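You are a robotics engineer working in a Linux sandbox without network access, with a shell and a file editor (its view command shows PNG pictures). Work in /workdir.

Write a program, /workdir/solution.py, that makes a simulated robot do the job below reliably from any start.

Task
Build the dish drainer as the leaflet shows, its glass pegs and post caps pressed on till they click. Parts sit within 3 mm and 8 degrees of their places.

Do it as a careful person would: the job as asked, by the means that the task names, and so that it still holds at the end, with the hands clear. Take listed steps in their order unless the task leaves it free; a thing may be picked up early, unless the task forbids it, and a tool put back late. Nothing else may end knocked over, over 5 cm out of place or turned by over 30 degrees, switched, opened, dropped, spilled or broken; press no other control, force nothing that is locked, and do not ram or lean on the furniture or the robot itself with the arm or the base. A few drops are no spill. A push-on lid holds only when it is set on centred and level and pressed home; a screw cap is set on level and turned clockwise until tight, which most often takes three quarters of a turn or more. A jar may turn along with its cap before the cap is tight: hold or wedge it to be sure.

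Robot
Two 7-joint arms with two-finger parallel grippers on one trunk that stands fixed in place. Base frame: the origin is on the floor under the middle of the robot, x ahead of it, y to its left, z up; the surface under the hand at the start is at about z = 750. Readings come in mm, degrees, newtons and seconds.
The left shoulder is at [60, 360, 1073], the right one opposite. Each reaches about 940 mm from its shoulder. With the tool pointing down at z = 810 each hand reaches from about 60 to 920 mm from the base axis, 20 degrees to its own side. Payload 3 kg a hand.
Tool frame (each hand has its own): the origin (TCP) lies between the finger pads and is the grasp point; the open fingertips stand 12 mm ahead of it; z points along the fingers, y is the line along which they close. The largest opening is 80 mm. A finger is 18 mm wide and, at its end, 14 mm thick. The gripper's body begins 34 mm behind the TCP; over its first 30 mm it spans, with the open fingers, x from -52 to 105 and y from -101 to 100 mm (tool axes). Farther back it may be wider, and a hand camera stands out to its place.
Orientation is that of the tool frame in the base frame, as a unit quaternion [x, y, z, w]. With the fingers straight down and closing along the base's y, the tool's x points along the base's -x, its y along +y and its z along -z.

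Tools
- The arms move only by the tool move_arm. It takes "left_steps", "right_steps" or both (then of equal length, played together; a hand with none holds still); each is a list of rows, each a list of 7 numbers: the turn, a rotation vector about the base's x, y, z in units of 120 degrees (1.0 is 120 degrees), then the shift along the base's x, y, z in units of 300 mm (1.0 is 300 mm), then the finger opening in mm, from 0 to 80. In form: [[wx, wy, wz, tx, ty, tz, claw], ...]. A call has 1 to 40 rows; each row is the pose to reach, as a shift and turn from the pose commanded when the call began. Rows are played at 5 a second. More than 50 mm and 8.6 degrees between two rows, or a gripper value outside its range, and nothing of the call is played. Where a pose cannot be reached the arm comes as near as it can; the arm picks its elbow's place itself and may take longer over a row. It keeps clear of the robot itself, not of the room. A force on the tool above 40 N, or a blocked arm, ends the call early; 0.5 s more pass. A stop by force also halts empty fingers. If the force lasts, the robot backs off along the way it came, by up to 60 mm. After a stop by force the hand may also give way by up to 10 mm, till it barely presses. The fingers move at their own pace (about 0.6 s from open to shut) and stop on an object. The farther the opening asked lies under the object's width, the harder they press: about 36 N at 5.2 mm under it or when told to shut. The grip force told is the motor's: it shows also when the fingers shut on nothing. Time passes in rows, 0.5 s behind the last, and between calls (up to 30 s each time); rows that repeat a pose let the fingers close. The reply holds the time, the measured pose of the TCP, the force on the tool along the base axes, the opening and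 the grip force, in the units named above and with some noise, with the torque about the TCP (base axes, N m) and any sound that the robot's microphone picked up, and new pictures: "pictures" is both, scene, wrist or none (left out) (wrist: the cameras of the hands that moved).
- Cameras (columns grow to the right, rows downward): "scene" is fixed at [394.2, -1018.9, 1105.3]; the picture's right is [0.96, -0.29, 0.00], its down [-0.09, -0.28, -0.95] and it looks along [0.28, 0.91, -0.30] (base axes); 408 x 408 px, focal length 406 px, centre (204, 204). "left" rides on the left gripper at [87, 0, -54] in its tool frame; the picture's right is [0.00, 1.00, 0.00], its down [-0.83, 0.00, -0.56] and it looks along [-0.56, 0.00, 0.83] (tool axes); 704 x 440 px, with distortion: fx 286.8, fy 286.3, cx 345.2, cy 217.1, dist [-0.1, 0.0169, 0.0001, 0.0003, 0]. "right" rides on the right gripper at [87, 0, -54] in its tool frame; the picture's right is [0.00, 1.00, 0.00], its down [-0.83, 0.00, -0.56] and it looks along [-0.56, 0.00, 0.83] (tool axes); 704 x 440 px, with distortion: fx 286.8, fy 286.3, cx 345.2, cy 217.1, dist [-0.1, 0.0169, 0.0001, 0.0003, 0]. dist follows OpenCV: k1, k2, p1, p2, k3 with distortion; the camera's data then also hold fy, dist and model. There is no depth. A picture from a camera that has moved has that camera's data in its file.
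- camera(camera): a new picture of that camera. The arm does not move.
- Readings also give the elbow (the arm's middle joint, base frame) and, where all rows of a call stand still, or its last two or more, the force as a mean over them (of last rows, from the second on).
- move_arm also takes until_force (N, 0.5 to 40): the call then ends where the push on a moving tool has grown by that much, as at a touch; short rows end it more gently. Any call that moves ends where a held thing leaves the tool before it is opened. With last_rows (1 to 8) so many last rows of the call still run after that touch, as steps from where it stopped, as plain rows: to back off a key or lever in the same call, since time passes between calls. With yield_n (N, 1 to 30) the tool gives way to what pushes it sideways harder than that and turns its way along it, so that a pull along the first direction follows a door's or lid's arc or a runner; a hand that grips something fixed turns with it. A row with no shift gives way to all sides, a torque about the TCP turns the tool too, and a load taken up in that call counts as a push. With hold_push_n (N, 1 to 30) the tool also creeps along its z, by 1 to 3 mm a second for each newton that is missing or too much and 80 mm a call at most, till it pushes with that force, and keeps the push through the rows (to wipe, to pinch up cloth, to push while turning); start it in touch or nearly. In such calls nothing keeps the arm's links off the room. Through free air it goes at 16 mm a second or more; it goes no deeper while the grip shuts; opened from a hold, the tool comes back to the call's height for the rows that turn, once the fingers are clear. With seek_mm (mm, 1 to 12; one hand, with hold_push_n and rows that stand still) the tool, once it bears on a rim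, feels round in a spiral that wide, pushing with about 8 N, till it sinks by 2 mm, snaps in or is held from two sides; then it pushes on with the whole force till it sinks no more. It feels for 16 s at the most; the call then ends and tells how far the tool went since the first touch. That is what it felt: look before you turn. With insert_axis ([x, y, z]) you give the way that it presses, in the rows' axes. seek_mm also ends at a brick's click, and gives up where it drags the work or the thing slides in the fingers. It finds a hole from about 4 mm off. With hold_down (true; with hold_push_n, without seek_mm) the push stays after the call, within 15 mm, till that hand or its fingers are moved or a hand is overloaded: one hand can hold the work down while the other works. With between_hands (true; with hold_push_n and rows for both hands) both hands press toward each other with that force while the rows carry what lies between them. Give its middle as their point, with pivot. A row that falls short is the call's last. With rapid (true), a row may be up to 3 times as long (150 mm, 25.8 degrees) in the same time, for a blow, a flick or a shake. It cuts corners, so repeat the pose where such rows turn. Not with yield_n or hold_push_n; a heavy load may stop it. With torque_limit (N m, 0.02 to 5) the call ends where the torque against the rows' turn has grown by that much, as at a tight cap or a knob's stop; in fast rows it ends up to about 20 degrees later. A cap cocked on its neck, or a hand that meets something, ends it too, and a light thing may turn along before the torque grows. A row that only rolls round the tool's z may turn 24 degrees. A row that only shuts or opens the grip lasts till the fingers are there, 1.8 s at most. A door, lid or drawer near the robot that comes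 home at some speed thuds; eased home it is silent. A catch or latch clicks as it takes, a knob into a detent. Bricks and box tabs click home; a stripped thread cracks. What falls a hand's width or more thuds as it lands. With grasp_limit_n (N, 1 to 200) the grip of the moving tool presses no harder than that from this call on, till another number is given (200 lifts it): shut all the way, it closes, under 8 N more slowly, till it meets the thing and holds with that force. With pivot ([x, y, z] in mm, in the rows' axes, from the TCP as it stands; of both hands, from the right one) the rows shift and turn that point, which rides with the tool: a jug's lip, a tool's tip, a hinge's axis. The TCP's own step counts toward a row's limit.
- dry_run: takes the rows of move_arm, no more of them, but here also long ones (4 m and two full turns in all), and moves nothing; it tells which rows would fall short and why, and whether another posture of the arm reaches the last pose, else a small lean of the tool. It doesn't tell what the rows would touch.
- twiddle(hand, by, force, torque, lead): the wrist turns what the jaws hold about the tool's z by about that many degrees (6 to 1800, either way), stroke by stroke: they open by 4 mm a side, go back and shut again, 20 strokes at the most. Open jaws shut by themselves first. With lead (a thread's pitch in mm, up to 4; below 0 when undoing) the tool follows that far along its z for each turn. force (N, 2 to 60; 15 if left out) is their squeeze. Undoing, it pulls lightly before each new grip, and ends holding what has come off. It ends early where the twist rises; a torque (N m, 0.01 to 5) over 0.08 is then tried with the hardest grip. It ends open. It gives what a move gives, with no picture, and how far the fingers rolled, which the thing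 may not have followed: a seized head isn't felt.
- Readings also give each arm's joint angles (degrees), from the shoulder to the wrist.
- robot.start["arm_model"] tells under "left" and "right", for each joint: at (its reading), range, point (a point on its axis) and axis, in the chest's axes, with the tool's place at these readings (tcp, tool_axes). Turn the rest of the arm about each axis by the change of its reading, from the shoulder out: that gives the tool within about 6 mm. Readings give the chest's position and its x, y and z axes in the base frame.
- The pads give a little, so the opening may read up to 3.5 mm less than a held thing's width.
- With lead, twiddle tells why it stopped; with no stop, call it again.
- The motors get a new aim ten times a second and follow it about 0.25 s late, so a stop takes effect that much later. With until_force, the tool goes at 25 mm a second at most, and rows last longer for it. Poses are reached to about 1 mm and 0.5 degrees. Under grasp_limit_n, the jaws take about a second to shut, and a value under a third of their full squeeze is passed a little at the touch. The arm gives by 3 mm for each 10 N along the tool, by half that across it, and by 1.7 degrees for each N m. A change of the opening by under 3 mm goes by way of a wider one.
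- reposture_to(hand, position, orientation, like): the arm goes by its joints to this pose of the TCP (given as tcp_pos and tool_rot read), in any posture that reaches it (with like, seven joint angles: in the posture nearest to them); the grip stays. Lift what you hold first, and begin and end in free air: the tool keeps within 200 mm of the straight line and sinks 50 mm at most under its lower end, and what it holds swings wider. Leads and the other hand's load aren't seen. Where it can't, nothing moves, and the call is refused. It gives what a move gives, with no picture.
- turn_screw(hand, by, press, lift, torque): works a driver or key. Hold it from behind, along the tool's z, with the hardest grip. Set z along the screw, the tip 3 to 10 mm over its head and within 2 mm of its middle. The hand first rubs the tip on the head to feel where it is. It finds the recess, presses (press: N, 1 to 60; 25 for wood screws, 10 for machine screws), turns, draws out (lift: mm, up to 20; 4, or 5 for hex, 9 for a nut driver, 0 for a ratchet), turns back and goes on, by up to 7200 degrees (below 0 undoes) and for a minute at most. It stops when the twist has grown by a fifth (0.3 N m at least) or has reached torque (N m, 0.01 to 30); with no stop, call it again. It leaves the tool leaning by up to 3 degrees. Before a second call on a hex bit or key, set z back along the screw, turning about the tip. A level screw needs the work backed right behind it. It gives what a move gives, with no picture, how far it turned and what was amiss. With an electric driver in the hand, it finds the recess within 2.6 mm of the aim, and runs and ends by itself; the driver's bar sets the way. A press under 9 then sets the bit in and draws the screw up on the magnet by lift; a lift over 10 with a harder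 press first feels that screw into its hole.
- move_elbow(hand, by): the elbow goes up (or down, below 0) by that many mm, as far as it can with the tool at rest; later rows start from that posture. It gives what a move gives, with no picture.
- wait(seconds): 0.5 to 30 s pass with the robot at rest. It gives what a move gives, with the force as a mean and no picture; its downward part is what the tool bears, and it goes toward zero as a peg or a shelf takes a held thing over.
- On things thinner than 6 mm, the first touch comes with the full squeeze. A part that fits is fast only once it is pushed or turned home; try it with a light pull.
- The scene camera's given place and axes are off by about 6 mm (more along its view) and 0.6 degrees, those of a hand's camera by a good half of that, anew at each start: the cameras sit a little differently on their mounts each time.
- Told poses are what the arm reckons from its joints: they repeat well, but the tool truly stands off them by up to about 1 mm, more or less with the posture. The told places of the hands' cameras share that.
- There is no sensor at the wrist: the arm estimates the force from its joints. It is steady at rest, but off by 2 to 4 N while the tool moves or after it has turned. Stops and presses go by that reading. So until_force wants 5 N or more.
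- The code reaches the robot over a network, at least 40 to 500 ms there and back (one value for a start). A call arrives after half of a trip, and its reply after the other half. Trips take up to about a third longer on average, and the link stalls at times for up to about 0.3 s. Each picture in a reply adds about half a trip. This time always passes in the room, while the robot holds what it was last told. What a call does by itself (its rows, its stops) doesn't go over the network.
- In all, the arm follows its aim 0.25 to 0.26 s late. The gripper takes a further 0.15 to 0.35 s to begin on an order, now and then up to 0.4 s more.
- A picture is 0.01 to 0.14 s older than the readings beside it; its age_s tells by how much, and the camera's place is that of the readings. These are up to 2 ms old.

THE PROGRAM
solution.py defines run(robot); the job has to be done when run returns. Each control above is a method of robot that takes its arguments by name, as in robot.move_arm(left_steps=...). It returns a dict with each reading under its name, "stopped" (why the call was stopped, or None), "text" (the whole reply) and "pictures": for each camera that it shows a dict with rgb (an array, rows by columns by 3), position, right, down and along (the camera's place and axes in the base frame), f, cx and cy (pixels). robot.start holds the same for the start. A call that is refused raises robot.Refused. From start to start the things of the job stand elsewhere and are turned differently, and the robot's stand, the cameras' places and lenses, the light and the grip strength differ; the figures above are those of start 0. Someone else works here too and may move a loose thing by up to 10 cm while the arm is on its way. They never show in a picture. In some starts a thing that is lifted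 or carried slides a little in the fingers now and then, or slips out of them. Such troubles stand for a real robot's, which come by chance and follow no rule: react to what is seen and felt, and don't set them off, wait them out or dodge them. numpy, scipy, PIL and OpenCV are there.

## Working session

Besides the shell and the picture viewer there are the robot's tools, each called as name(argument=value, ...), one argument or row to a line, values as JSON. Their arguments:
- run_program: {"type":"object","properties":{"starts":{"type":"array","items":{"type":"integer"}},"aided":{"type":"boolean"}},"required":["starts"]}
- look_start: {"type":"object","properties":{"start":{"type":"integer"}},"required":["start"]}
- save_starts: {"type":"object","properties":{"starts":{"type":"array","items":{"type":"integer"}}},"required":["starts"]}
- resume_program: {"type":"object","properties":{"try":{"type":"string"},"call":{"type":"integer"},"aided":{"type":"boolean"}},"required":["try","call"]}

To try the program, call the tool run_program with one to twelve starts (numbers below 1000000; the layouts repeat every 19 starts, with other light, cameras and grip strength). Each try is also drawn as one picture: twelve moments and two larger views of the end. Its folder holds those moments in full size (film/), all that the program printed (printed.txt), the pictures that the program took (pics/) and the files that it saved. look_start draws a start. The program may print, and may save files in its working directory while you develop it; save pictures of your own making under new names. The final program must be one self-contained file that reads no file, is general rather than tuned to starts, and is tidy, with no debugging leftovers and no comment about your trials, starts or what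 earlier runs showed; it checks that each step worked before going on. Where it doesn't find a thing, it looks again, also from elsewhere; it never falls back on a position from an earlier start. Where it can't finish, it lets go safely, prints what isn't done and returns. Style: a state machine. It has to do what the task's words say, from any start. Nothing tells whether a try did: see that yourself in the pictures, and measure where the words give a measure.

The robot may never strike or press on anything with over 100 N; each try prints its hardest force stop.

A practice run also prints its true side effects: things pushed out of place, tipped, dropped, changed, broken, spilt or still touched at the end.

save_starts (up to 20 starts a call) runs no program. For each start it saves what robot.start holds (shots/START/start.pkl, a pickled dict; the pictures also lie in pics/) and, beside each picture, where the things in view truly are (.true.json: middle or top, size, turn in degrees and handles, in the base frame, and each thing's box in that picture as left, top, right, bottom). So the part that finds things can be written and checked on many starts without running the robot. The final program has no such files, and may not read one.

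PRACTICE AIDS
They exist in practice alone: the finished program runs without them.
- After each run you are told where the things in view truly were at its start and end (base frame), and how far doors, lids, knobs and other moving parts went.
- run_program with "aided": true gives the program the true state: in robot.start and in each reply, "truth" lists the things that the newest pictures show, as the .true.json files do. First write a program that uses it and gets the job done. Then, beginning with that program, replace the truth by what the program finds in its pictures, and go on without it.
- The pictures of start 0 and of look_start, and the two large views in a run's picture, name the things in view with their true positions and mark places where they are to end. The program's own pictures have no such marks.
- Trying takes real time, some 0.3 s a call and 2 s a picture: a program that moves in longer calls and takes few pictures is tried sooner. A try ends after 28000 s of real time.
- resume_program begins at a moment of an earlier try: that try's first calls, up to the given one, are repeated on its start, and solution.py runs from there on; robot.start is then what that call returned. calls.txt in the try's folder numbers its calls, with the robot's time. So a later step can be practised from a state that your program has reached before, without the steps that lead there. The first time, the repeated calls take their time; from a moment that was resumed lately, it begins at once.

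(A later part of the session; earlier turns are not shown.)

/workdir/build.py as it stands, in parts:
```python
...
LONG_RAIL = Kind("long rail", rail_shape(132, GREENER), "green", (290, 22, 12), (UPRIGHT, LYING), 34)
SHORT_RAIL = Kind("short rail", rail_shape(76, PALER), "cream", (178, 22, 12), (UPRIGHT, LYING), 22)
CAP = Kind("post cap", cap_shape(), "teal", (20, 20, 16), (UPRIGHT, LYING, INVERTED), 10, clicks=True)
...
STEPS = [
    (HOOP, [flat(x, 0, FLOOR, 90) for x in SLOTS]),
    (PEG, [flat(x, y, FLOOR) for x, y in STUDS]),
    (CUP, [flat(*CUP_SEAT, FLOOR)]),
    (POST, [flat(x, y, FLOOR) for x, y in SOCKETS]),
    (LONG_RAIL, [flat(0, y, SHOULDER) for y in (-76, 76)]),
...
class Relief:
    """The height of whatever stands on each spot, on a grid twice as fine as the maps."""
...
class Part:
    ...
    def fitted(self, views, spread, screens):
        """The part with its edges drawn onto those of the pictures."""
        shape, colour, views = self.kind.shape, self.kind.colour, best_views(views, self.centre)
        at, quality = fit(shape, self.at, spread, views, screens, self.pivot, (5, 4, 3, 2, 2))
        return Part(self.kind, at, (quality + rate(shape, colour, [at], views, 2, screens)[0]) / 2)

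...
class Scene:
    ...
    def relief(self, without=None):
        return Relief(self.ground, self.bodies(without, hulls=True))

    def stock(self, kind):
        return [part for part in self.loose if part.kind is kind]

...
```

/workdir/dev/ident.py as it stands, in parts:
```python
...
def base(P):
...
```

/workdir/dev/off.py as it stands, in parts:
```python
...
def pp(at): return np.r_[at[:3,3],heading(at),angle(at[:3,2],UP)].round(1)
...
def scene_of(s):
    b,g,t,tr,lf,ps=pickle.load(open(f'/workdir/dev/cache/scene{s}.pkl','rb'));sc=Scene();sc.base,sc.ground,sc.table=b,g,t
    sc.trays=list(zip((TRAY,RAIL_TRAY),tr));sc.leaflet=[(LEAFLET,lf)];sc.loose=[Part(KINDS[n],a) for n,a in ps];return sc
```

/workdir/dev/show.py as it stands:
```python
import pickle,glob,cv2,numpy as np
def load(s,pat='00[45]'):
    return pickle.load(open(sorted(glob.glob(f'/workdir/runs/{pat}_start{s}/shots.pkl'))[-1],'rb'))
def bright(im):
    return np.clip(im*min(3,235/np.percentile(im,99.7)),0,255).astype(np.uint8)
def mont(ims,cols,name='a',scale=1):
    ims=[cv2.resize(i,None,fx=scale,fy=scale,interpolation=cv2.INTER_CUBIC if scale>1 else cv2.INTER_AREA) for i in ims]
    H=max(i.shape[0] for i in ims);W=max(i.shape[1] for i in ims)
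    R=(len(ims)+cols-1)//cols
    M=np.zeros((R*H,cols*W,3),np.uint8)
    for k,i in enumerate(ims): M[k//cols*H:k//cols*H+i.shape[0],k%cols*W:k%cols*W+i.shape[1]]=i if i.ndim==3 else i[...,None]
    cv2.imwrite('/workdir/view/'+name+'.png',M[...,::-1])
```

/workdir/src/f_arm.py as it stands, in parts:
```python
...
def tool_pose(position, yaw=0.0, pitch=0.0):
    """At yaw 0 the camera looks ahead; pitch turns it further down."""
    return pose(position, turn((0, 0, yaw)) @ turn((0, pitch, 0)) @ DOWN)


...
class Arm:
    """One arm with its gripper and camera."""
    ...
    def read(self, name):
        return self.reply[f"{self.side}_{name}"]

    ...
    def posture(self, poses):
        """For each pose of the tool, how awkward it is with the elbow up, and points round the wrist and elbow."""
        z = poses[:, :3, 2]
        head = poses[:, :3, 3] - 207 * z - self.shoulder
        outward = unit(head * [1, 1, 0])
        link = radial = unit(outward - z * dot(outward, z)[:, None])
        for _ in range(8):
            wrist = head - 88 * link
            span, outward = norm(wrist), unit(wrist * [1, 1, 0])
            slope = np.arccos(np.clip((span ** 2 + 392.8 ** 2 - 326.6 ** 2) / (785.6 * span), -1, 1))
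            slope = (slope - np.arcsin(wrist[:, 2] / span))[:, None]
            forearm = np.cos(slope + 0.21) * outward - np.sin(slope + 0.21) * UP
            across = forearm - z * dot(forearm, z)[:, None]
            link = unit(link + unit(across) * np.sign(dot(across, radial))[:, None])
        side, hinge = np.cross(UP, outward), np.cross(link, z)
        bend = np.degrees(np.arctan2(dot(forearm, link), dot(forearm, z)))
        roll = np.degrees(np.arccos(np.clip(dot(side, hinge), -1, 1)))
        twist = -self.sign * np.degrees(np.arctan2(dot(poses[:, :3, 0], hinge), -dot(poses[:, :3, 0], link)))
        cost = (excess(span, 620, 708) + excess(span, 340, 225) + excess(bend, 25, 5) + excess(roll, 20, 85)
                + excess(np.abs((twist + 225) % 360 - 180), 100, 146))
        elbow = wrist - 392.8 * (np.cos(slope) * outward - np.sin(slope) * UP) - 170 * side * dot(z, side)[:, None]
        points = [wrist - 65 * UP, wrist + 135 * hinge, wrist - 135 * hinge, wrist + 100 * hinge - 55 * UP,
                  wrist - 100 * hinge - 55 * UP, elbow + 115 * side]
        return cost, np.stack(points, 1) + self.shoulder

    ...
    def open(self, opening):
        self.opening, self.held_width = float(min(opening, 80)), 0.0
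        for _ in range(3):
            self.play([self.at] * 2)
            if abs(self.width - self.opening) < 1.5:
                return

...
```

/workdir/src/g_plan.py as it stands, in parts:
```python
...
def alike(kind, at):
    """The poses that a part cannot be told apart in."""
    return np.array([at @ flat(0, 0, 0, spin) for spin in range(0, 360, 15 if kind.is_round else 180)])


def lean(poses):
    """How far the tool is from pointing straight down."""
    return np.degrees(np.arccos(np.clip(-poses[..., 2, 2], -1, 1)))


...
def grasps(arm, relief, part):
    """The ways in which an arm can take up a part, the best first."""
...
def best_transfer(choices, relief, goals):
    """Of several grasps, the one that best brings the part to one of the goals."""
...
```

View /workdir/start0/pics/000_scene.png

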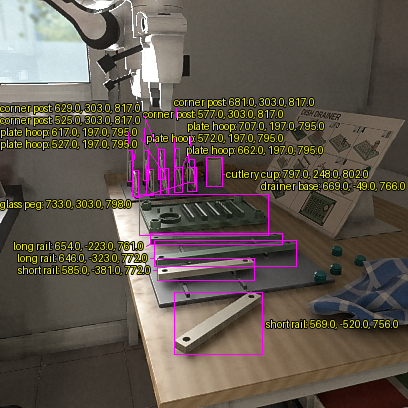

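```bash
cd /workdir/dev && cat exp2.py | tail -50; cat > t.py <<'E'
from off import *
L=pickle.load(open('/workdir/runs/007_start5/log.pkl','rb'))
print(type(L),len(L))
x=L[0] if isinstance(L,list) else list(L)
print(str(x)[:1500])
import glob;print(glob.glob('/workdir/shots/*')[:3])
st=pickle.load(open('/workdir/shots/5/start.pkl','rb'));print(st.keys());print(st['arm_model']['left'])
E
OMP_NUM_THREADS=1 python t.py
```

```text
class Arm:
    def __init__(s,robot,side): s.r=robot;s.side=side;s.last=robot.start;s.claw=80;s.camera=Camera()
    @property
    def at(s): return pose(s.last[s.side+'_tcp_pos'],Rotation.from_quat(s.last[s.side+'_tool_rot']).as_matrix())
    def go(s,*ps,claw=None,step=45,hold=0,tag=None,**kw):
        if claw is not None:s.claw=claw
        a=s.at;rows=[];prev=a
        for p in ps or [a]:
            d=p[:3,3]-prev[:3,3];w=turn_of(p[:3,:3]@prev[:3,:3].T);n=int(max(1,np.ceil(np.linalg.norm(d)/step),np.ceil(np.linalg.norm(w)/8)))
            for k in range(1,n+1): rows.append([*turn_of(turn(w*k/n)@prev[:3,:3]@a[:3,:3].T)/120,*(prev[:3,3]+d*k/n-a[:3,3])/300,s.claw])
            prev=p
        rows+=rows[-1:]*hold
        L=s.last=s.r.move_arm(**{s.side+'_steps':np.array(rows).tolist()},**kw);h=s.side
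        if tag or L['stopped']: print(tag,'t',L['clock'],'err',(s.at[:3,3]-prev[:3,3]).round(1),turn_of(s.at[:3,:3]@prev[:3,:3].T).round(1),'F',L[h+'_force'],'w',L[h+'_gripper_width'],L[h+'_gripper_force'],L['stopped'],[(k,v) for k,v in L.items() if k not in s.r.start and 'allow' not in k])
        return L
    def look(s,*ps,name=''):
        L=s.go(*ps,hold=2,pictures='wrist');p=L['pictures'][s.side]
        told=pose(p['position'],Rotation.from_matrix(np.array([p['right'],p['down'],p['along']]).T).as_matrix())@inverse(Camera.NOMINAL)
        told[:3,3]=(told[:3,3]+s.at[:3,3])/2
        SH.append(dict(tag=name,hand=s.side,pic=p,tool=told,at=s.at,w=L[s.side+'_gripper_width'],truth=L.get('truth')))
        return View(s.camera,p,told,L[s.side+'_gripper_width'])
def cam(p,yaw,el):
    t=tool((0,0,0),yaw,el-56);return shifted(t,p-t[:3,:3]@Camera.NOMINAL[:3,3])
def aim(c,d,yaw,el):
    return cam(np.array(c)-d*turn((0,0,yaw))@turn((0,el,0))@[1,0,0],yaw,el)
def run(robot):
    try: run2(robot)
    finally: pickle.dump(dict(shots=SH,truth=robot.start['truth']),open('shots.pkl','wb'))
def run2(robot):
    np.set_printoptions(precision=2,suppress=True)
    L,R=Arm(robot,'left'),Arm(robot,'right')
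    L.go(tool([400,300,1050]))
    rv=[R.look(cam([x,y,1070],0,78),name='survey') for x,y in [(470,-380),(660,-380),(660,-120),(470,-120)]]
    R.go(tool([300,-380,1050]))
    lv=[L.look(cam([x,y,1070],0,78),name='survey') for x,y in [(470,120),(660,120),(660,330),(470,330)]]
    if abs(robot.start['left_tcp_pos'][0]-486.1)>1: return
    L.go(tool([560,250,980]));R.look(tool([520,-150,1130],60,-45),name='arm');R.go(tool([450,-300,1050]))
    L.go(tool([420,380,1050]))
    log=[];rs=np.random.default_rng(0)
    for i in range(36):
        p=[rs.uniform(420,800),rs.uniform(-420,0),960];az=np.degrees(np.arctan2(p[1]+360,p[0]-60))
        p[0]=min(p[0],700)
        yaw=az+rs.uniform(-100,170);pitch=rs.choice([-45,-30,20,30,45]);
        R.go(tool(p,yaw));a=R.last;t=tool(p,yaw,pitch)
        d=robot.dry_run(right_steps=[[*turn_of(t[:3,:3]@R.at[:3,:3].T)/120,0,0,0,80]])
        if i<2 or 'short' in d['text'] and i<14: print(d)
        R.go(t,hold=2);b=R.last;R.go(tool(p,yaw));log.append((p,yaw,pitch,a,b,d))
    print(robot.dry_run(right_steps=[[0,0,0,*(L.at[:3,3]-R.at[:3,3])/300,80]]))
    print(robot.dry_run(right_steps=[[0,0,0,0,0,.1,80],[0,0,0,2,0,0,80]]))
    pickle.dump(log,open('log.pkl','wb'))
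<class 'list'> 36
([662.0454411821527, -306.68958021917445, 960], np.float64(-83.87687242129175), np.int64(-45), {'stopped': None, 'text': "clock: 39.9\nleft_tcp_pos: [420.1, 380.1, 1049.1]\nleft_tool_rot: [-0.001, 1.0, -0.002, -0.002]\nleft_force: [0.8, -0.6, 0.3]\nleft_torque: [0.09, 0.01, -0.07]\nleft_gripper_width: 79.9\nleft_gripper_force: 0.0\nleft_joint angles: [-3.7, -32.1, 0.5, 153.2, 0.5, 59.1, -3.5]\nleft_elbow: [-38.0, 352.9, 1385.0]\nright_tcp_pos: [661.0, -307.3, 960.0]\nright_tool_rot: [0.67, 0.742, 0.0, 0.001]\nright_force: [-0.9, 1.2, -0.6]\nright_torque: [-0.14, -0.14, 0.12]\nright_gripper_width: 79.9\nright_gripper_force: 0.0\nright_joint angles: [26.9, 17.8, -23.0, 113.8, 8.8, 50.0, 83.3]\nright_elbow: [224.7, -311.9, 1351.0]\nright joints allow a turn about the tool's z of: [40.0, -300.0]\nchest position: [0.0, -0.3, 1073.0]\nchest axes: [[1.0, 0.0, -0.0001], [0.0, 1.0, 0.0], [0.0001, 0.0, 1.0]]", 'clock': 39.9, 'left_tcp_pos': [420.1, 380.1, 1049.1], 'left_tool_rot': [-0.001, 1.0, -0.002, -0.002], 'left_force': [0.8, -0.6, 0.3], 'left_torque': [0.09, 0.01, -0.07], 'left_gripper_width': 79.9, 'left_gripper_force': 0.0, 'left_joint angles': [-3.7, -32.1, 0.5, 153.2, 0.5, 59.1, -3.5], 'left_elbow': [-38.0, 352.9, 1385.0], 'right_tcp_pos': [661.0, -307.3, 960.0], 'right_tool_rot': [0.67, 0.742, 0.0, 0.001], 'right_force': [-0.9, 1.2, -0.6], 'right_torque': [-0.14, -0.14, 0.12], 'right_gripper_width': 79.9, 'right_gripper_force': 0.0, 'right_joint angles': [26.9, 17.8, -23.0, 
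['/workdir/shots/3', '/workdir/shots/8', '/workdir/shots/5']
dict_keys(['stopped', 'text', 'clock', 'left_tcp_pos', 'left_tool_rot', 'left_force', 'left_torque', 'left_gripper_width', 'left_gripper_force', 'left_joint angles', 'left_elbow', 'right_tcp_pos', 'right_tool_rot', 'right_force', 'right_torque', 'right_gripper_width', 'right_gripper_force', 'right_joint angles', 'right_elbow', 'chest position', 'chest axes', 'pictures', 'arm_model'])
{'at': [4.46, -14.94, 5.73, 145.12, 1.87, 49.75, 8.68], 'range': [[-164.0, 164.0], [-99.0, 99.0], [-164.0, 164.0], [6.0, 174.0], [-164.0, 164.0], [-33.0, 179.0], [-209.0, 119.0]], 'point': [[60.0, 360.0, 0.0], [60.0, 360.0, 0.0], [-21.2, 366.3, 305.3], [57.2, 352.0, 326.5], [399.2, 296.5, 141.4], [399.2, 296.5, 141.4], [486.2, 283.2, 34.4]], 'axis': [[0.0, 0.0, -1.0], [0.0777, 0.997, 0.0], [0.257, -0.02, -0.9662], [0.1735, 0.9845, 0.0257], [-0.7545, 0.1161, 0.646], [0.1527, 0.9883, 0.0008], [-0.0003, -0.0008, 1.0]], 'slides': [False, False, False, False, False, False, False], 'tcp': [486.2, 283.3, -65.6], 'tool_axes': [[-1.0, 0.0019, -0.0003], [0.0019, 1.0, 0.0008], [0.0003, 0.0008, -1.0]]}
```

```bash
cd /workdir/dev && cat >> off.py <<'E'
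class FakeRobot:
    start=pickle.load(open('/workdir/shots/5/start.pkl','rb'))
def arms(): return [Arm(FakeRobot,s) for s in ('left','right')]
E
cat > t.py <<'E'
from off import *
import re
src=open('/workdir/src/f_arm.py').read().replace("return cost, np.stack(points, 1) + self.shoulder","return cost, np.stack(points, 1) + self.shoulder, np.r_[span,bend,roll,twist], elbow+self.shoulder")
exec(src)
L,R=arms()
print(FakeRobot.start['arm_model']['right']['range'])
for p,yaw,pitch,a,b,d in pickle.load(open('/workdir/runs/007_start5/log.pkl','rb'))[:22]:
    c,pts,v,e=R.posture(np.array([tool_pose(p,yaw,pitch)]))
    print(c.round(1),v.round(),np.round(b['right_joint angles'][3:]),(e[0]-b['right_elbow']).round(),'short' in d['text'])
for yaw in (0,):
    print(L.posture(np.array([L.at]))[2],L.read('joint angles'))
    print(R.posture(np.array([R.at]))[2],R.read('joint angles'))
E
OMP_NUM_THREADS=1 python t.py
```

```text
[[-164.0, 164.0], [-99.0, 99.0], [-164.0, 164.0], [6.0, 174.0], [-164.0, 164.0], [-33.0, 179.0], [-209.0, 119.0]]Traceback (most recent call last):
  File "/workdir/dev/t.py", line 8, in <module>
    c,pts,v,e=R.posture(np.array([tool_pose(p,yaw,pitch)]))
    ^^^^^^^^^
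ValueError: not enough values to unpack (expected 4, got 2)
```

```bash
cd /workdir/dev && sed -i 's/L,R=arms()/L,R=[Arm(FakeRobot,s) for s in ("left","right")]/' t.py && OMP_NUM_THREADS=1 python t.py
```

```text
[[-164.0, 164.0], [-99.0, 99.0], [-164.0, 164.0], [6.0, 174.0], [-164.0, 164.0], [-33.0, 179.0], [-209.0, 119.0]]
[inf] [547.  69.  48. 127.] [110. -34.  61. 119.] [-15.  53.   8.] False
[0.7] [ 592.   51.   58. -108.] [ 98.  37.  41. -98.] [ 14. -37.  11.] False
[1.2] [ 683.   98.   12. -158.] [  64.   -3.   97. -150.] [-2.  4.  5.] False
[0.4] [425.  65.  49.  45.] [ 132.  -86.  107. -208.] [-141.   99.  337.] True
[0.9] [ 679.  104.   27. -144.] [  65.  -43.  110. -108.] [ -0.  62. 125.] False
[0.2] [417.  48.  27.  68.] [ 129.  -87.  107. -209.] [-111.  209.  343.] True
[0.3] [ 381.   46.   44. -115.] [141. -64.  62. -40.] [-86. 217. 277.] False
[1.2] [ 455.   11.   36. -133.] [ 124. -103.   66. -109.] [-161.  227.  181.] False
[0.1] [594.  66.  32. -62.] [ 91. -77.  96. -46.] [-120.  214.   83.] False
[0.6] [350.  24.  56. -91.] [146. -78.  46.  -1.] [-99. 236. 226.] False
[0.1] [ 559.   93.   21. -156.] [ 104.  -39.  102. -105.] [-39. 179. 213.] False
[0.] [616. 103.   7.   9.] [ 88. -29. 111.  40.] [-50. 136.  86.] False
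[inf] [417.   4.  21. -24.] [129. -87.  36.  49.] [-18. 234. 104.] False
[0.2] [475.  74.  41.  41.] [127. -20.  63.  87.] [-31. 144. 150.] False
[inf] [709. 103.  16.  32.] [ 43. -32. 108.  49.] [-8.  6. 34.] False
[0.1] [422.  80.  31.  29.] [136. -18.  74.  72.] [ -1. 173. 140.] False
[0.] [613.  86.  16.  28.] [ 90. -26.  88.  56.] [-47. 102.  70.] False
[inf] [435.  56.  58. 128.] [135. -41.  45. 117.] [-9. 31. 13.] False
[0.3] [552.  75.  43. -48.] [109. -24.  65. -60.] [-6. 23. 14.] False
[inf] [548.  57.  57. 118.] [112.  14.  40.  76.] [ 29. -85. 106.] False
[0.8] [677.  89.   6. -16.] [ 66.  12.  89. -25.] [ 15. -26.   8.] False
[0.1] [565.  83.  36. -41.] [105. -21.  76. -50.] [-11.  25.  10.] False
[372.87  49.85   0.    10.04] [4.5, -14.9, 5.7, 145.1, 1.9, 49.8, 8.7]
[428.59  61.81   0.37  40.69] [31.5, -16.2, 8.7, 134.4, 3.2, 61.7, 38.4]
```

```bash
cd /workdir/dev && cat > plan.py <<'E'
from off import *
from multiprocessing import Pool
def one(s):
    sc=scene_of(s);A=arms();t0=time.time();o=f'{s}:'
    for kind,seats in STEPS:
        o+=' |'
        for seat in seats:
            best=None;goals=alike(kind,sc.base@seat)
            for part in sc.stock(kind)[:2]:
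                rel=sc.relief(part)
                t=best_transfer(sum((grasps(a,rel,part) for a in A),[]),rel,goals)
                if t and (not best or t.cost<best.cost): best=t
            if not best:
                o+=' NONE'
                if sc.stock(kind): sc.loose.remove(sc.stock(kind)[0])
            else:
                o+=f' {best.arm.side[0]}{best.cost:.1f}'+(f'/{lean(best.grasp):.0f}' if lean(best.grasp)>3 else '')+(f'>{lean(best.goal@best.grip):.0f}' if lean(best.goal@best.grip)>3 else '');sc.loose.remove(best.part)
            sc.fitted.append((kind,seat))
    return o+f' {time.time()-t0:.0f}s'
if __name__=='__main__':
    for o in Pool(2).imap(one,[int(a) for a in sys.argv[1:]] or range(19)):print(o,flush=True)
E
OMP_NUM_THREADS=1 timeout 550 python plan.py
```

```text
0: | r1.6 r6.1/15>15 r4.7 r3.1 l6.6/15>15 | l0.1 l0.6 | l0.4 | l0.0 l0.0 l2.2/15>15 r2.2/15>15 | r0.7 r1.1 | r2.8 r0.2 | r2.5 r3.1/15>15 r5.8/30>30 r8.9/45>45 11s
1: | l1.6 l4.6 l4.6/15>15 r4.4 l4.6/15>15 | l0.0 l0.6 | l0.3 | l0.0 l0.0 l0.0 l1.8/15>15 | r0.5 l1.8 | l2.4 r3.4 | r0.5 r0.4 l3.7/30>30 r3.1/15>15 13s
2: | l1.8/15>15 l4.7/15>15 r4.0 l4.8 l5.2 | l2.2 l3.3/15>15 | l2.7 | l0.8 l4.7/30>30 l0.0 l0.0 | r0.8 r0.6 | r0.0 NONE | r3.5/15>15 r2.9/15>15 r2.6/15>15 r7.0/30>30 15s
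3: | l6.2/30>30 r6.4/15>15 r4.5 l5.7/15>15 l5.3/15>15 | l0.2 l0.6 | l1.4/15>15 | l0.0 l0.0 l1.7/15>15 l5.1/30>30 | r1.2 r1.3 | l8.5/30>30 r1.6 | r0.4 r0.4 r5.4/30>30 r4.6/15>15 15s
4: | r0.6 r4.5 r3.1 r3.0 l4.9/15>15 | l0.0 l0.6 | l0.7 | l0.0 l0.0 l0.1 r1.6/15>15 | r1.3 r1.1 | r0.9 r1.4/15>15 | r0.4 r0.4 r0.9 r0.6 13s
5: | l1.5/15>15 l4.4 l3.0 l4.6/15>15 l4.8/15>15 | l0.0 l0.6 | l4.7/30>30 | l0.0 l0.0 l0.0 l0.2 | r0.8 NONE | l0.1 r1.4/15>15 | r0.4 r1.0 r1.5 r7.5/15>15 12s
6: | l1.6 l4.6 l4.6/15>15 l4.6/15>15 l4.6/15>15 | l0.1 l0.7 | r0.5 | l3.2/15>15 l0.0 l0.0 l0.3 | r1.0 l4.6/15>15 | l3.9/15>15 r0.6 | r1.6 r0.9 NONE NONE 13s
7: | l1.1 l4.1 l4.1 l4.1 l4.3 | l0.0 l0.6 | l0.2 | l0.6 l0.0 l0.0 l0.0 | r0.6 NONE | l1.1 r1.5 | r2.3 r0.4 r1.4 NONE 11s
8: | l0.9 l3.9 l3.9 l4.0 l4.0 | l0.4 l1.3 | l3.3/4>15 | l0.2 l1.8/15>15 l0.0 l0.0 | l0.8 l1.4 | r0.1/3 l3.6/11>15 | l9.3/45>45 r10.9/45>45 r1.2 NONE 13s
9: | l2.2/15>15 l4.6/15>15 l4.6/15>15 l4.6/15>15 l6.4/15>15 | l0.4 l0.6 | l0.0 | l0.0 l0.1 l0.0 l0.0 | r0.6 r1.7 | r0.2 r4.0 | l0.9 r1.9 l0.4 r3.8/15>15 11s
10: | r0.9 r3.0 r4.8 r3.2 l5.1/15>15 | l0.0 l0.6 | l0.0 | l0.0 l0.0 l2.1/15>15 r1.7/15>15 | r0.6 NONE | r1.9 r0.1/4 | r0.8 r1.8 r2.3/15>15 r2.4/15>15 12s
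11: | l1.0 l4.0 l4.0 l4.0 l4.1 | l0.4 l0.6 | NONE | l1.4 l0.0 l0.0 l0.0 | r1.3 l6.3/15>15 | l0.4 r0.5 | r3.5/15>15 r3.6/15>15 r6.9/30>30 NONE 10s
12: | l0.6 l3.5 l3.6 l3.6 l3.7 | l0.0 l0.6 | NONE | l0.1 l0.0 l0.0 l0.0 | r0.4 NONE | l2.0 r0.1 | l0.6 r3.0 r10.5/45>45 NONE 9s
13: | r1.5 l4.9/15>15 l5.0/15>15 r3.3 l5.1/15>15 | l0.0 l0.6 | r0.0 | r2.5/15>15 l0.0 l0.0 l0.0 | r0.8 l2.6 | r1.3 r1.7 | r0.4 r1.6 r0.6 NONE 11s
14: | l1.7/15>15 r3.9 l4.9/15>15 l4.8/15>15 l4.9 | l0.2 l0.6 | l5.0/30>30 | l0.0 l0.0 l2.2/15>15 l0.0 | r2.1 r2.4 | r0.0 r0.9 | r1.7 r5.3/30>30 r7.1/30>30 r8.8/45>45 11s
15: | l2.2 l4.6/15>15 r4.5 l4.6/15>15 l5.8 | l0.4 l0.9 | l1.7 | l3.9/30>30 l0.1 l0.0 l0.3 | r0.6 r3.1 | r1.8/3 r0.4/6 | r4.1/15>15 l2.5/15>15 r5.0/15>15 r6.1/30>30 12s
16: | l3.3 l5.0 l4.7 l4.6/15>15 l5.2 | l0.1 l0.6 | l0.3 | l0.0 l0.0 l1.0 l3.8/30>30 | r2.3 r0.9 | l3.0 r0.4/4 | r0.4 r2.2 l2.0 r7.4/30>30 13s
17: | r0.4 r4.1 r3.0 r3.0 l4.7/15>15 | l0.0 l0.6 | l0.0 | l0.0 l0.4 l0.5 r1.6/15>15 | r0.5 NONE | l1.3/9 r2.5 | r0.7 r0.4 r0.6 l1.0 12s
18: | l1.0 l4.0 l2.5 l4.1 l4.3 | l0.0 l0.6 | r0.1 | l0.1 l0.0 l0.0 l0.0 | r0.8 NONE | l0.0 r1.0/5 | r3.3/15>15 r2.2 r2.3/15>15 NONE 12s
```

```bash
cd /workdir/dev && cat > t.py <<'E'
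from off import *
for s,K in [(2,SHORT_RAIL),(5,LONG_RAIL),(7,LONG_RAIL),(10,LONG_RAIL),(12,LONG_RAIL),(17,LONG_RAIL),(18,LONG_RAIL),(6,CAP),(7,CAP),(8,CAP),(11,CAP),(13,CAP),(18,CAP)]:
    sc=scene_of(s);A=arms()
    for kind,seats in STEPS:
        if kind is K: break
        sc.fitted+=[(kind,x) for x in seats];sc.loose=[p for p in sc.loose if p.kind is not kind]
    print(s,K.name,'base',pp(sc.base)[[0,1,3]].round(),'seats',[(sc.base@x)[:2,3].round().tolist() for x in seats])
    for part in sc.stock(K):
        rel=sc.relief(part);o=f'   {pp(part.at).round()}'
        for a in A:
            g=grasps(a,rel,part);o+=f' {a.side[0]} {len(g)} '+(f'{g[0].cost:.1f}:' if g else '')
            for seat in seats if g else ():
                t=best_transfer(g,rel,alike(K,sc.base@seat));o+=f' {t.cost:.1f}' if t else ' -'
        print(o)
E
OMP_NUM_THREADS=1 timeout 550 python t.py
```

```text
2 short rail base [661. -20.  14.] seats [[533.0, -51.0], [790.0, 11.0]]
   [ 595. -320.  766.    0.    0.] l 10 4.7: 8.2 8.6 r 100 0.0: 0.0 -
   [ 536. -443.  755.   42.    3.] l 0  r 87 0.4: 0.8 -
5 long rail base [580.  97. -90.] seats [[504.0, 97.0], [656.0, 97.0]]
   [405.  23. 755.  96.   2.] l 30 1.4: 1.4 1.4 r 54 1.2: 1.4 2.4
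   [ 545. -158.  766.    3.    0.] l 158 0.9: 0.9 0.9 r 110 0.8: 0.8 1.7
7 long rail base [630.  97. -90.] seats [[554.0, 97.0], [706.0, 97.0]]
   [668. -98. 766.  -0.   0.] l 0  r 2 4.7: 7.1 -
   [ 617. -164.  767.    0.    0.] l 116 1.0: 1.6 1.6 r 152 0.0: 0.6 2.4
10 long rail base [642. -81. 177.] seats [[647.0, -5.0], [638.0, -156.0]]
   [ 561. -233.  755.  177.   29.] l 2 8.5: - - r 0 
   [ 604. -315.  766.  177.    0.] l 12 4.2: 6.1 8.4 r 122 0.0: 0.6 0.6
12 long rail base [630. 147. -90.] seats [[554.0, 147.0], [706.0, 147.0]]
   [605. -60. 766.  -0.   0.] l 2 7.5: - - r 0 
   [ 628. -113.  766.  176.    0.] l 134 0.8: 0.9 0.9 r 156 0.4: 0.4 3.8
17 long rail base [534.  -6.   1.] seats [[535.0, -82.0], [532.0, 70.0]]
   [ 524. -170.  750.    2.    0.] l 2 5.1: 5.1 5.1 r 2 6.0: 6.0 6.0
   [ 555. -260.  766.   -0.    0.] l 70 1.6: 2.1 2.1 r 110 0.2: 0.5 0.5
18 long rail base [627. 143. -90.] seats [[551.0, 143.0], [703.0, 143.0]]
   [598. -57. 765. 176.   0.] l 2 6.5: - - r 0 
   [ 594. -109.  765.  176.    0.] l 74 0.9: 0.9 0.9 r 92 0.8: 0.8 4.5
6 post cap base [708.  60. -91.] seats [[782.0, -73.0], [630.0, -71.0], [633.0, 193.0], [785.0, 191.0]]
   [ 648. -392.  750.   -4.    0.] l 0  r 360 0.0: 1.6 0.4 2.3 -
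   [ 542. -400.  750.  -33.    0.] l 0  r 456 0.5: 1.9 0.9 2.2 -
   [ 735. -121.  751.    7.    0.] l 0  r 0 
   [835.  10. 750.  25.   0.] l 0  r 0 
7 post cap base [630.  97. -90.] seats [[706.0, -35.0], [554.0, -35.0], [554.0, 229.0], [706.0, 229.0]]
   [784. -44. 750. -18.   0.] l 0  r 0 
   [ 822. -265.  750.   32.    0.] l 0  r 234 1.2: 2.3 2.2 2.7 7.0
   [ 594. -264.  757.  -31.    0.] l 83 2.5: 4.4 4.4 4.4 4.4 r 316 0.0: 0.5 0.4 1.4 6.3
   [ 714. -210.  758.   40.    0.] l 6 4.9: 9.4 8.7 8.6 8.8 r 509 0.0: 0.5 0.4 1.4 6.4
8 post cap base [672. 158.  10.] seats [[789.0, 255.0], [815.0, 106.0], [555.0, 60.0], [529.0, 209.0]]
   [615.   2. 750. -12.   0.] l 6 4.9: 9.3 9.7 8.7 8.7 r 36 1.1: - 8.9 2.4 2.4
   [ 666. -314.  751.  -23.    0.] l 0  r 324 0.0: - 10.9 0.4 0.6
   [ 896. -244.  750.    8.    0.] l 0  r 0 
   [693.  -6. 749.  -1.   0.] l 12 3.6: 6.2 6.1 6.0 6.0 r 54 0.8: - - 1.2 1.4
11 post cap base [683. 147. -88.] seats [[763.0, 17.0], [611.0, 13.0], [604.0, 277.0], [756.0, 281.0]]
   [ 863. -147.  750.   -3.    0.] l 0  r 90 2.3: 4.0 3.6 5.2 -
   [537.  25. 749.  -3.   0.] l 54 2.0: 3.8 2.4 2.4 2.4 r 36 1.9: 3.5 2.4 4.8 -
   [ 886. -103.  750.   -4.    0.] l 0  r 11 4.0: 6.5 6.4 6.9 -
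   [827. 133. 750.   1.   0.] l 0  r 0 
13 post cap base [649.  -4. -91.] seats [[722.0, -138.0], [570.0, -135.0], [576.0, 129.0], [728.0, 126.0]]
   [791. -96. 750.  10.   0.] l 0  r 0 
   [ 742. -348.  759.   13.    0.] l 0  r 466 0.0: 0.4 0.4 0.4 3.1
   [ 801. -268.  751.   11.    0.] l 0  r 122 1.1: 1.6 1.6 1.6 3.6
   [ 782. -319.  750.   16.    0.] l 0  r 345 0.1: 0.5 0.5 0.6 3.2
18 post cap base [627. 143. -90.] seats [[703.0, 11.0], [551.0, 11.0], [551.0, 275.0], [703.0, 275.0]]
   [767. 105. 749. -10.   0.] l 0  r 0 
   [ 830. -121.  750.    6.    0.] l 0  r 102 2.0: 3.3 3.3 3.8 11.2
   [ 820. -170.  749.   -5.    0.] l 0  r 287 1.5: 2.5 2.2 3.2 10.3
   [ 717. -196.  758.    0.    0.] l 18 2.9: 5.5 5.3 5.3 5.3 r 518 0.0: 0.7 0.4 2.3 8.5
```

```bash
cd /workdir/dev && cat >> off.py <<'E'
def top(sc,marks=()):
    h=sc.relief().layers[0]-750;im=cv2.applyColorMap(np.clip(np.sqrt(np.maximum(h,0))*18,0,255).astype(np.uint8),cv2.COLORMAP_TURBO)[...,::-1].copy()
    im[~np.kron(sc.table,np.ones((2,2),bool))]//=2
    for p,c in [(p.centre,(255,255,255)) for p in sc.stock(CAP)]+[(m,(255,0,255)) for m in marks]:
        cv2.circle(im,tuple(((p[:2]-Relief.ORIGIN)/1.25).astype(int)[::-1].tolist()),12,c,2)
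    return im[60:660,60:1120][::-1,::-1]
E
cat > t.py <<'E'
from off import *
mont([top(scene_of(s)) for s in (2,6,7,8,10,11,12,13,18)],3,scale=.4)
E
OMP_NUM_THREADS=1 timeout 550 python t.py
```

```text
(no output)
```

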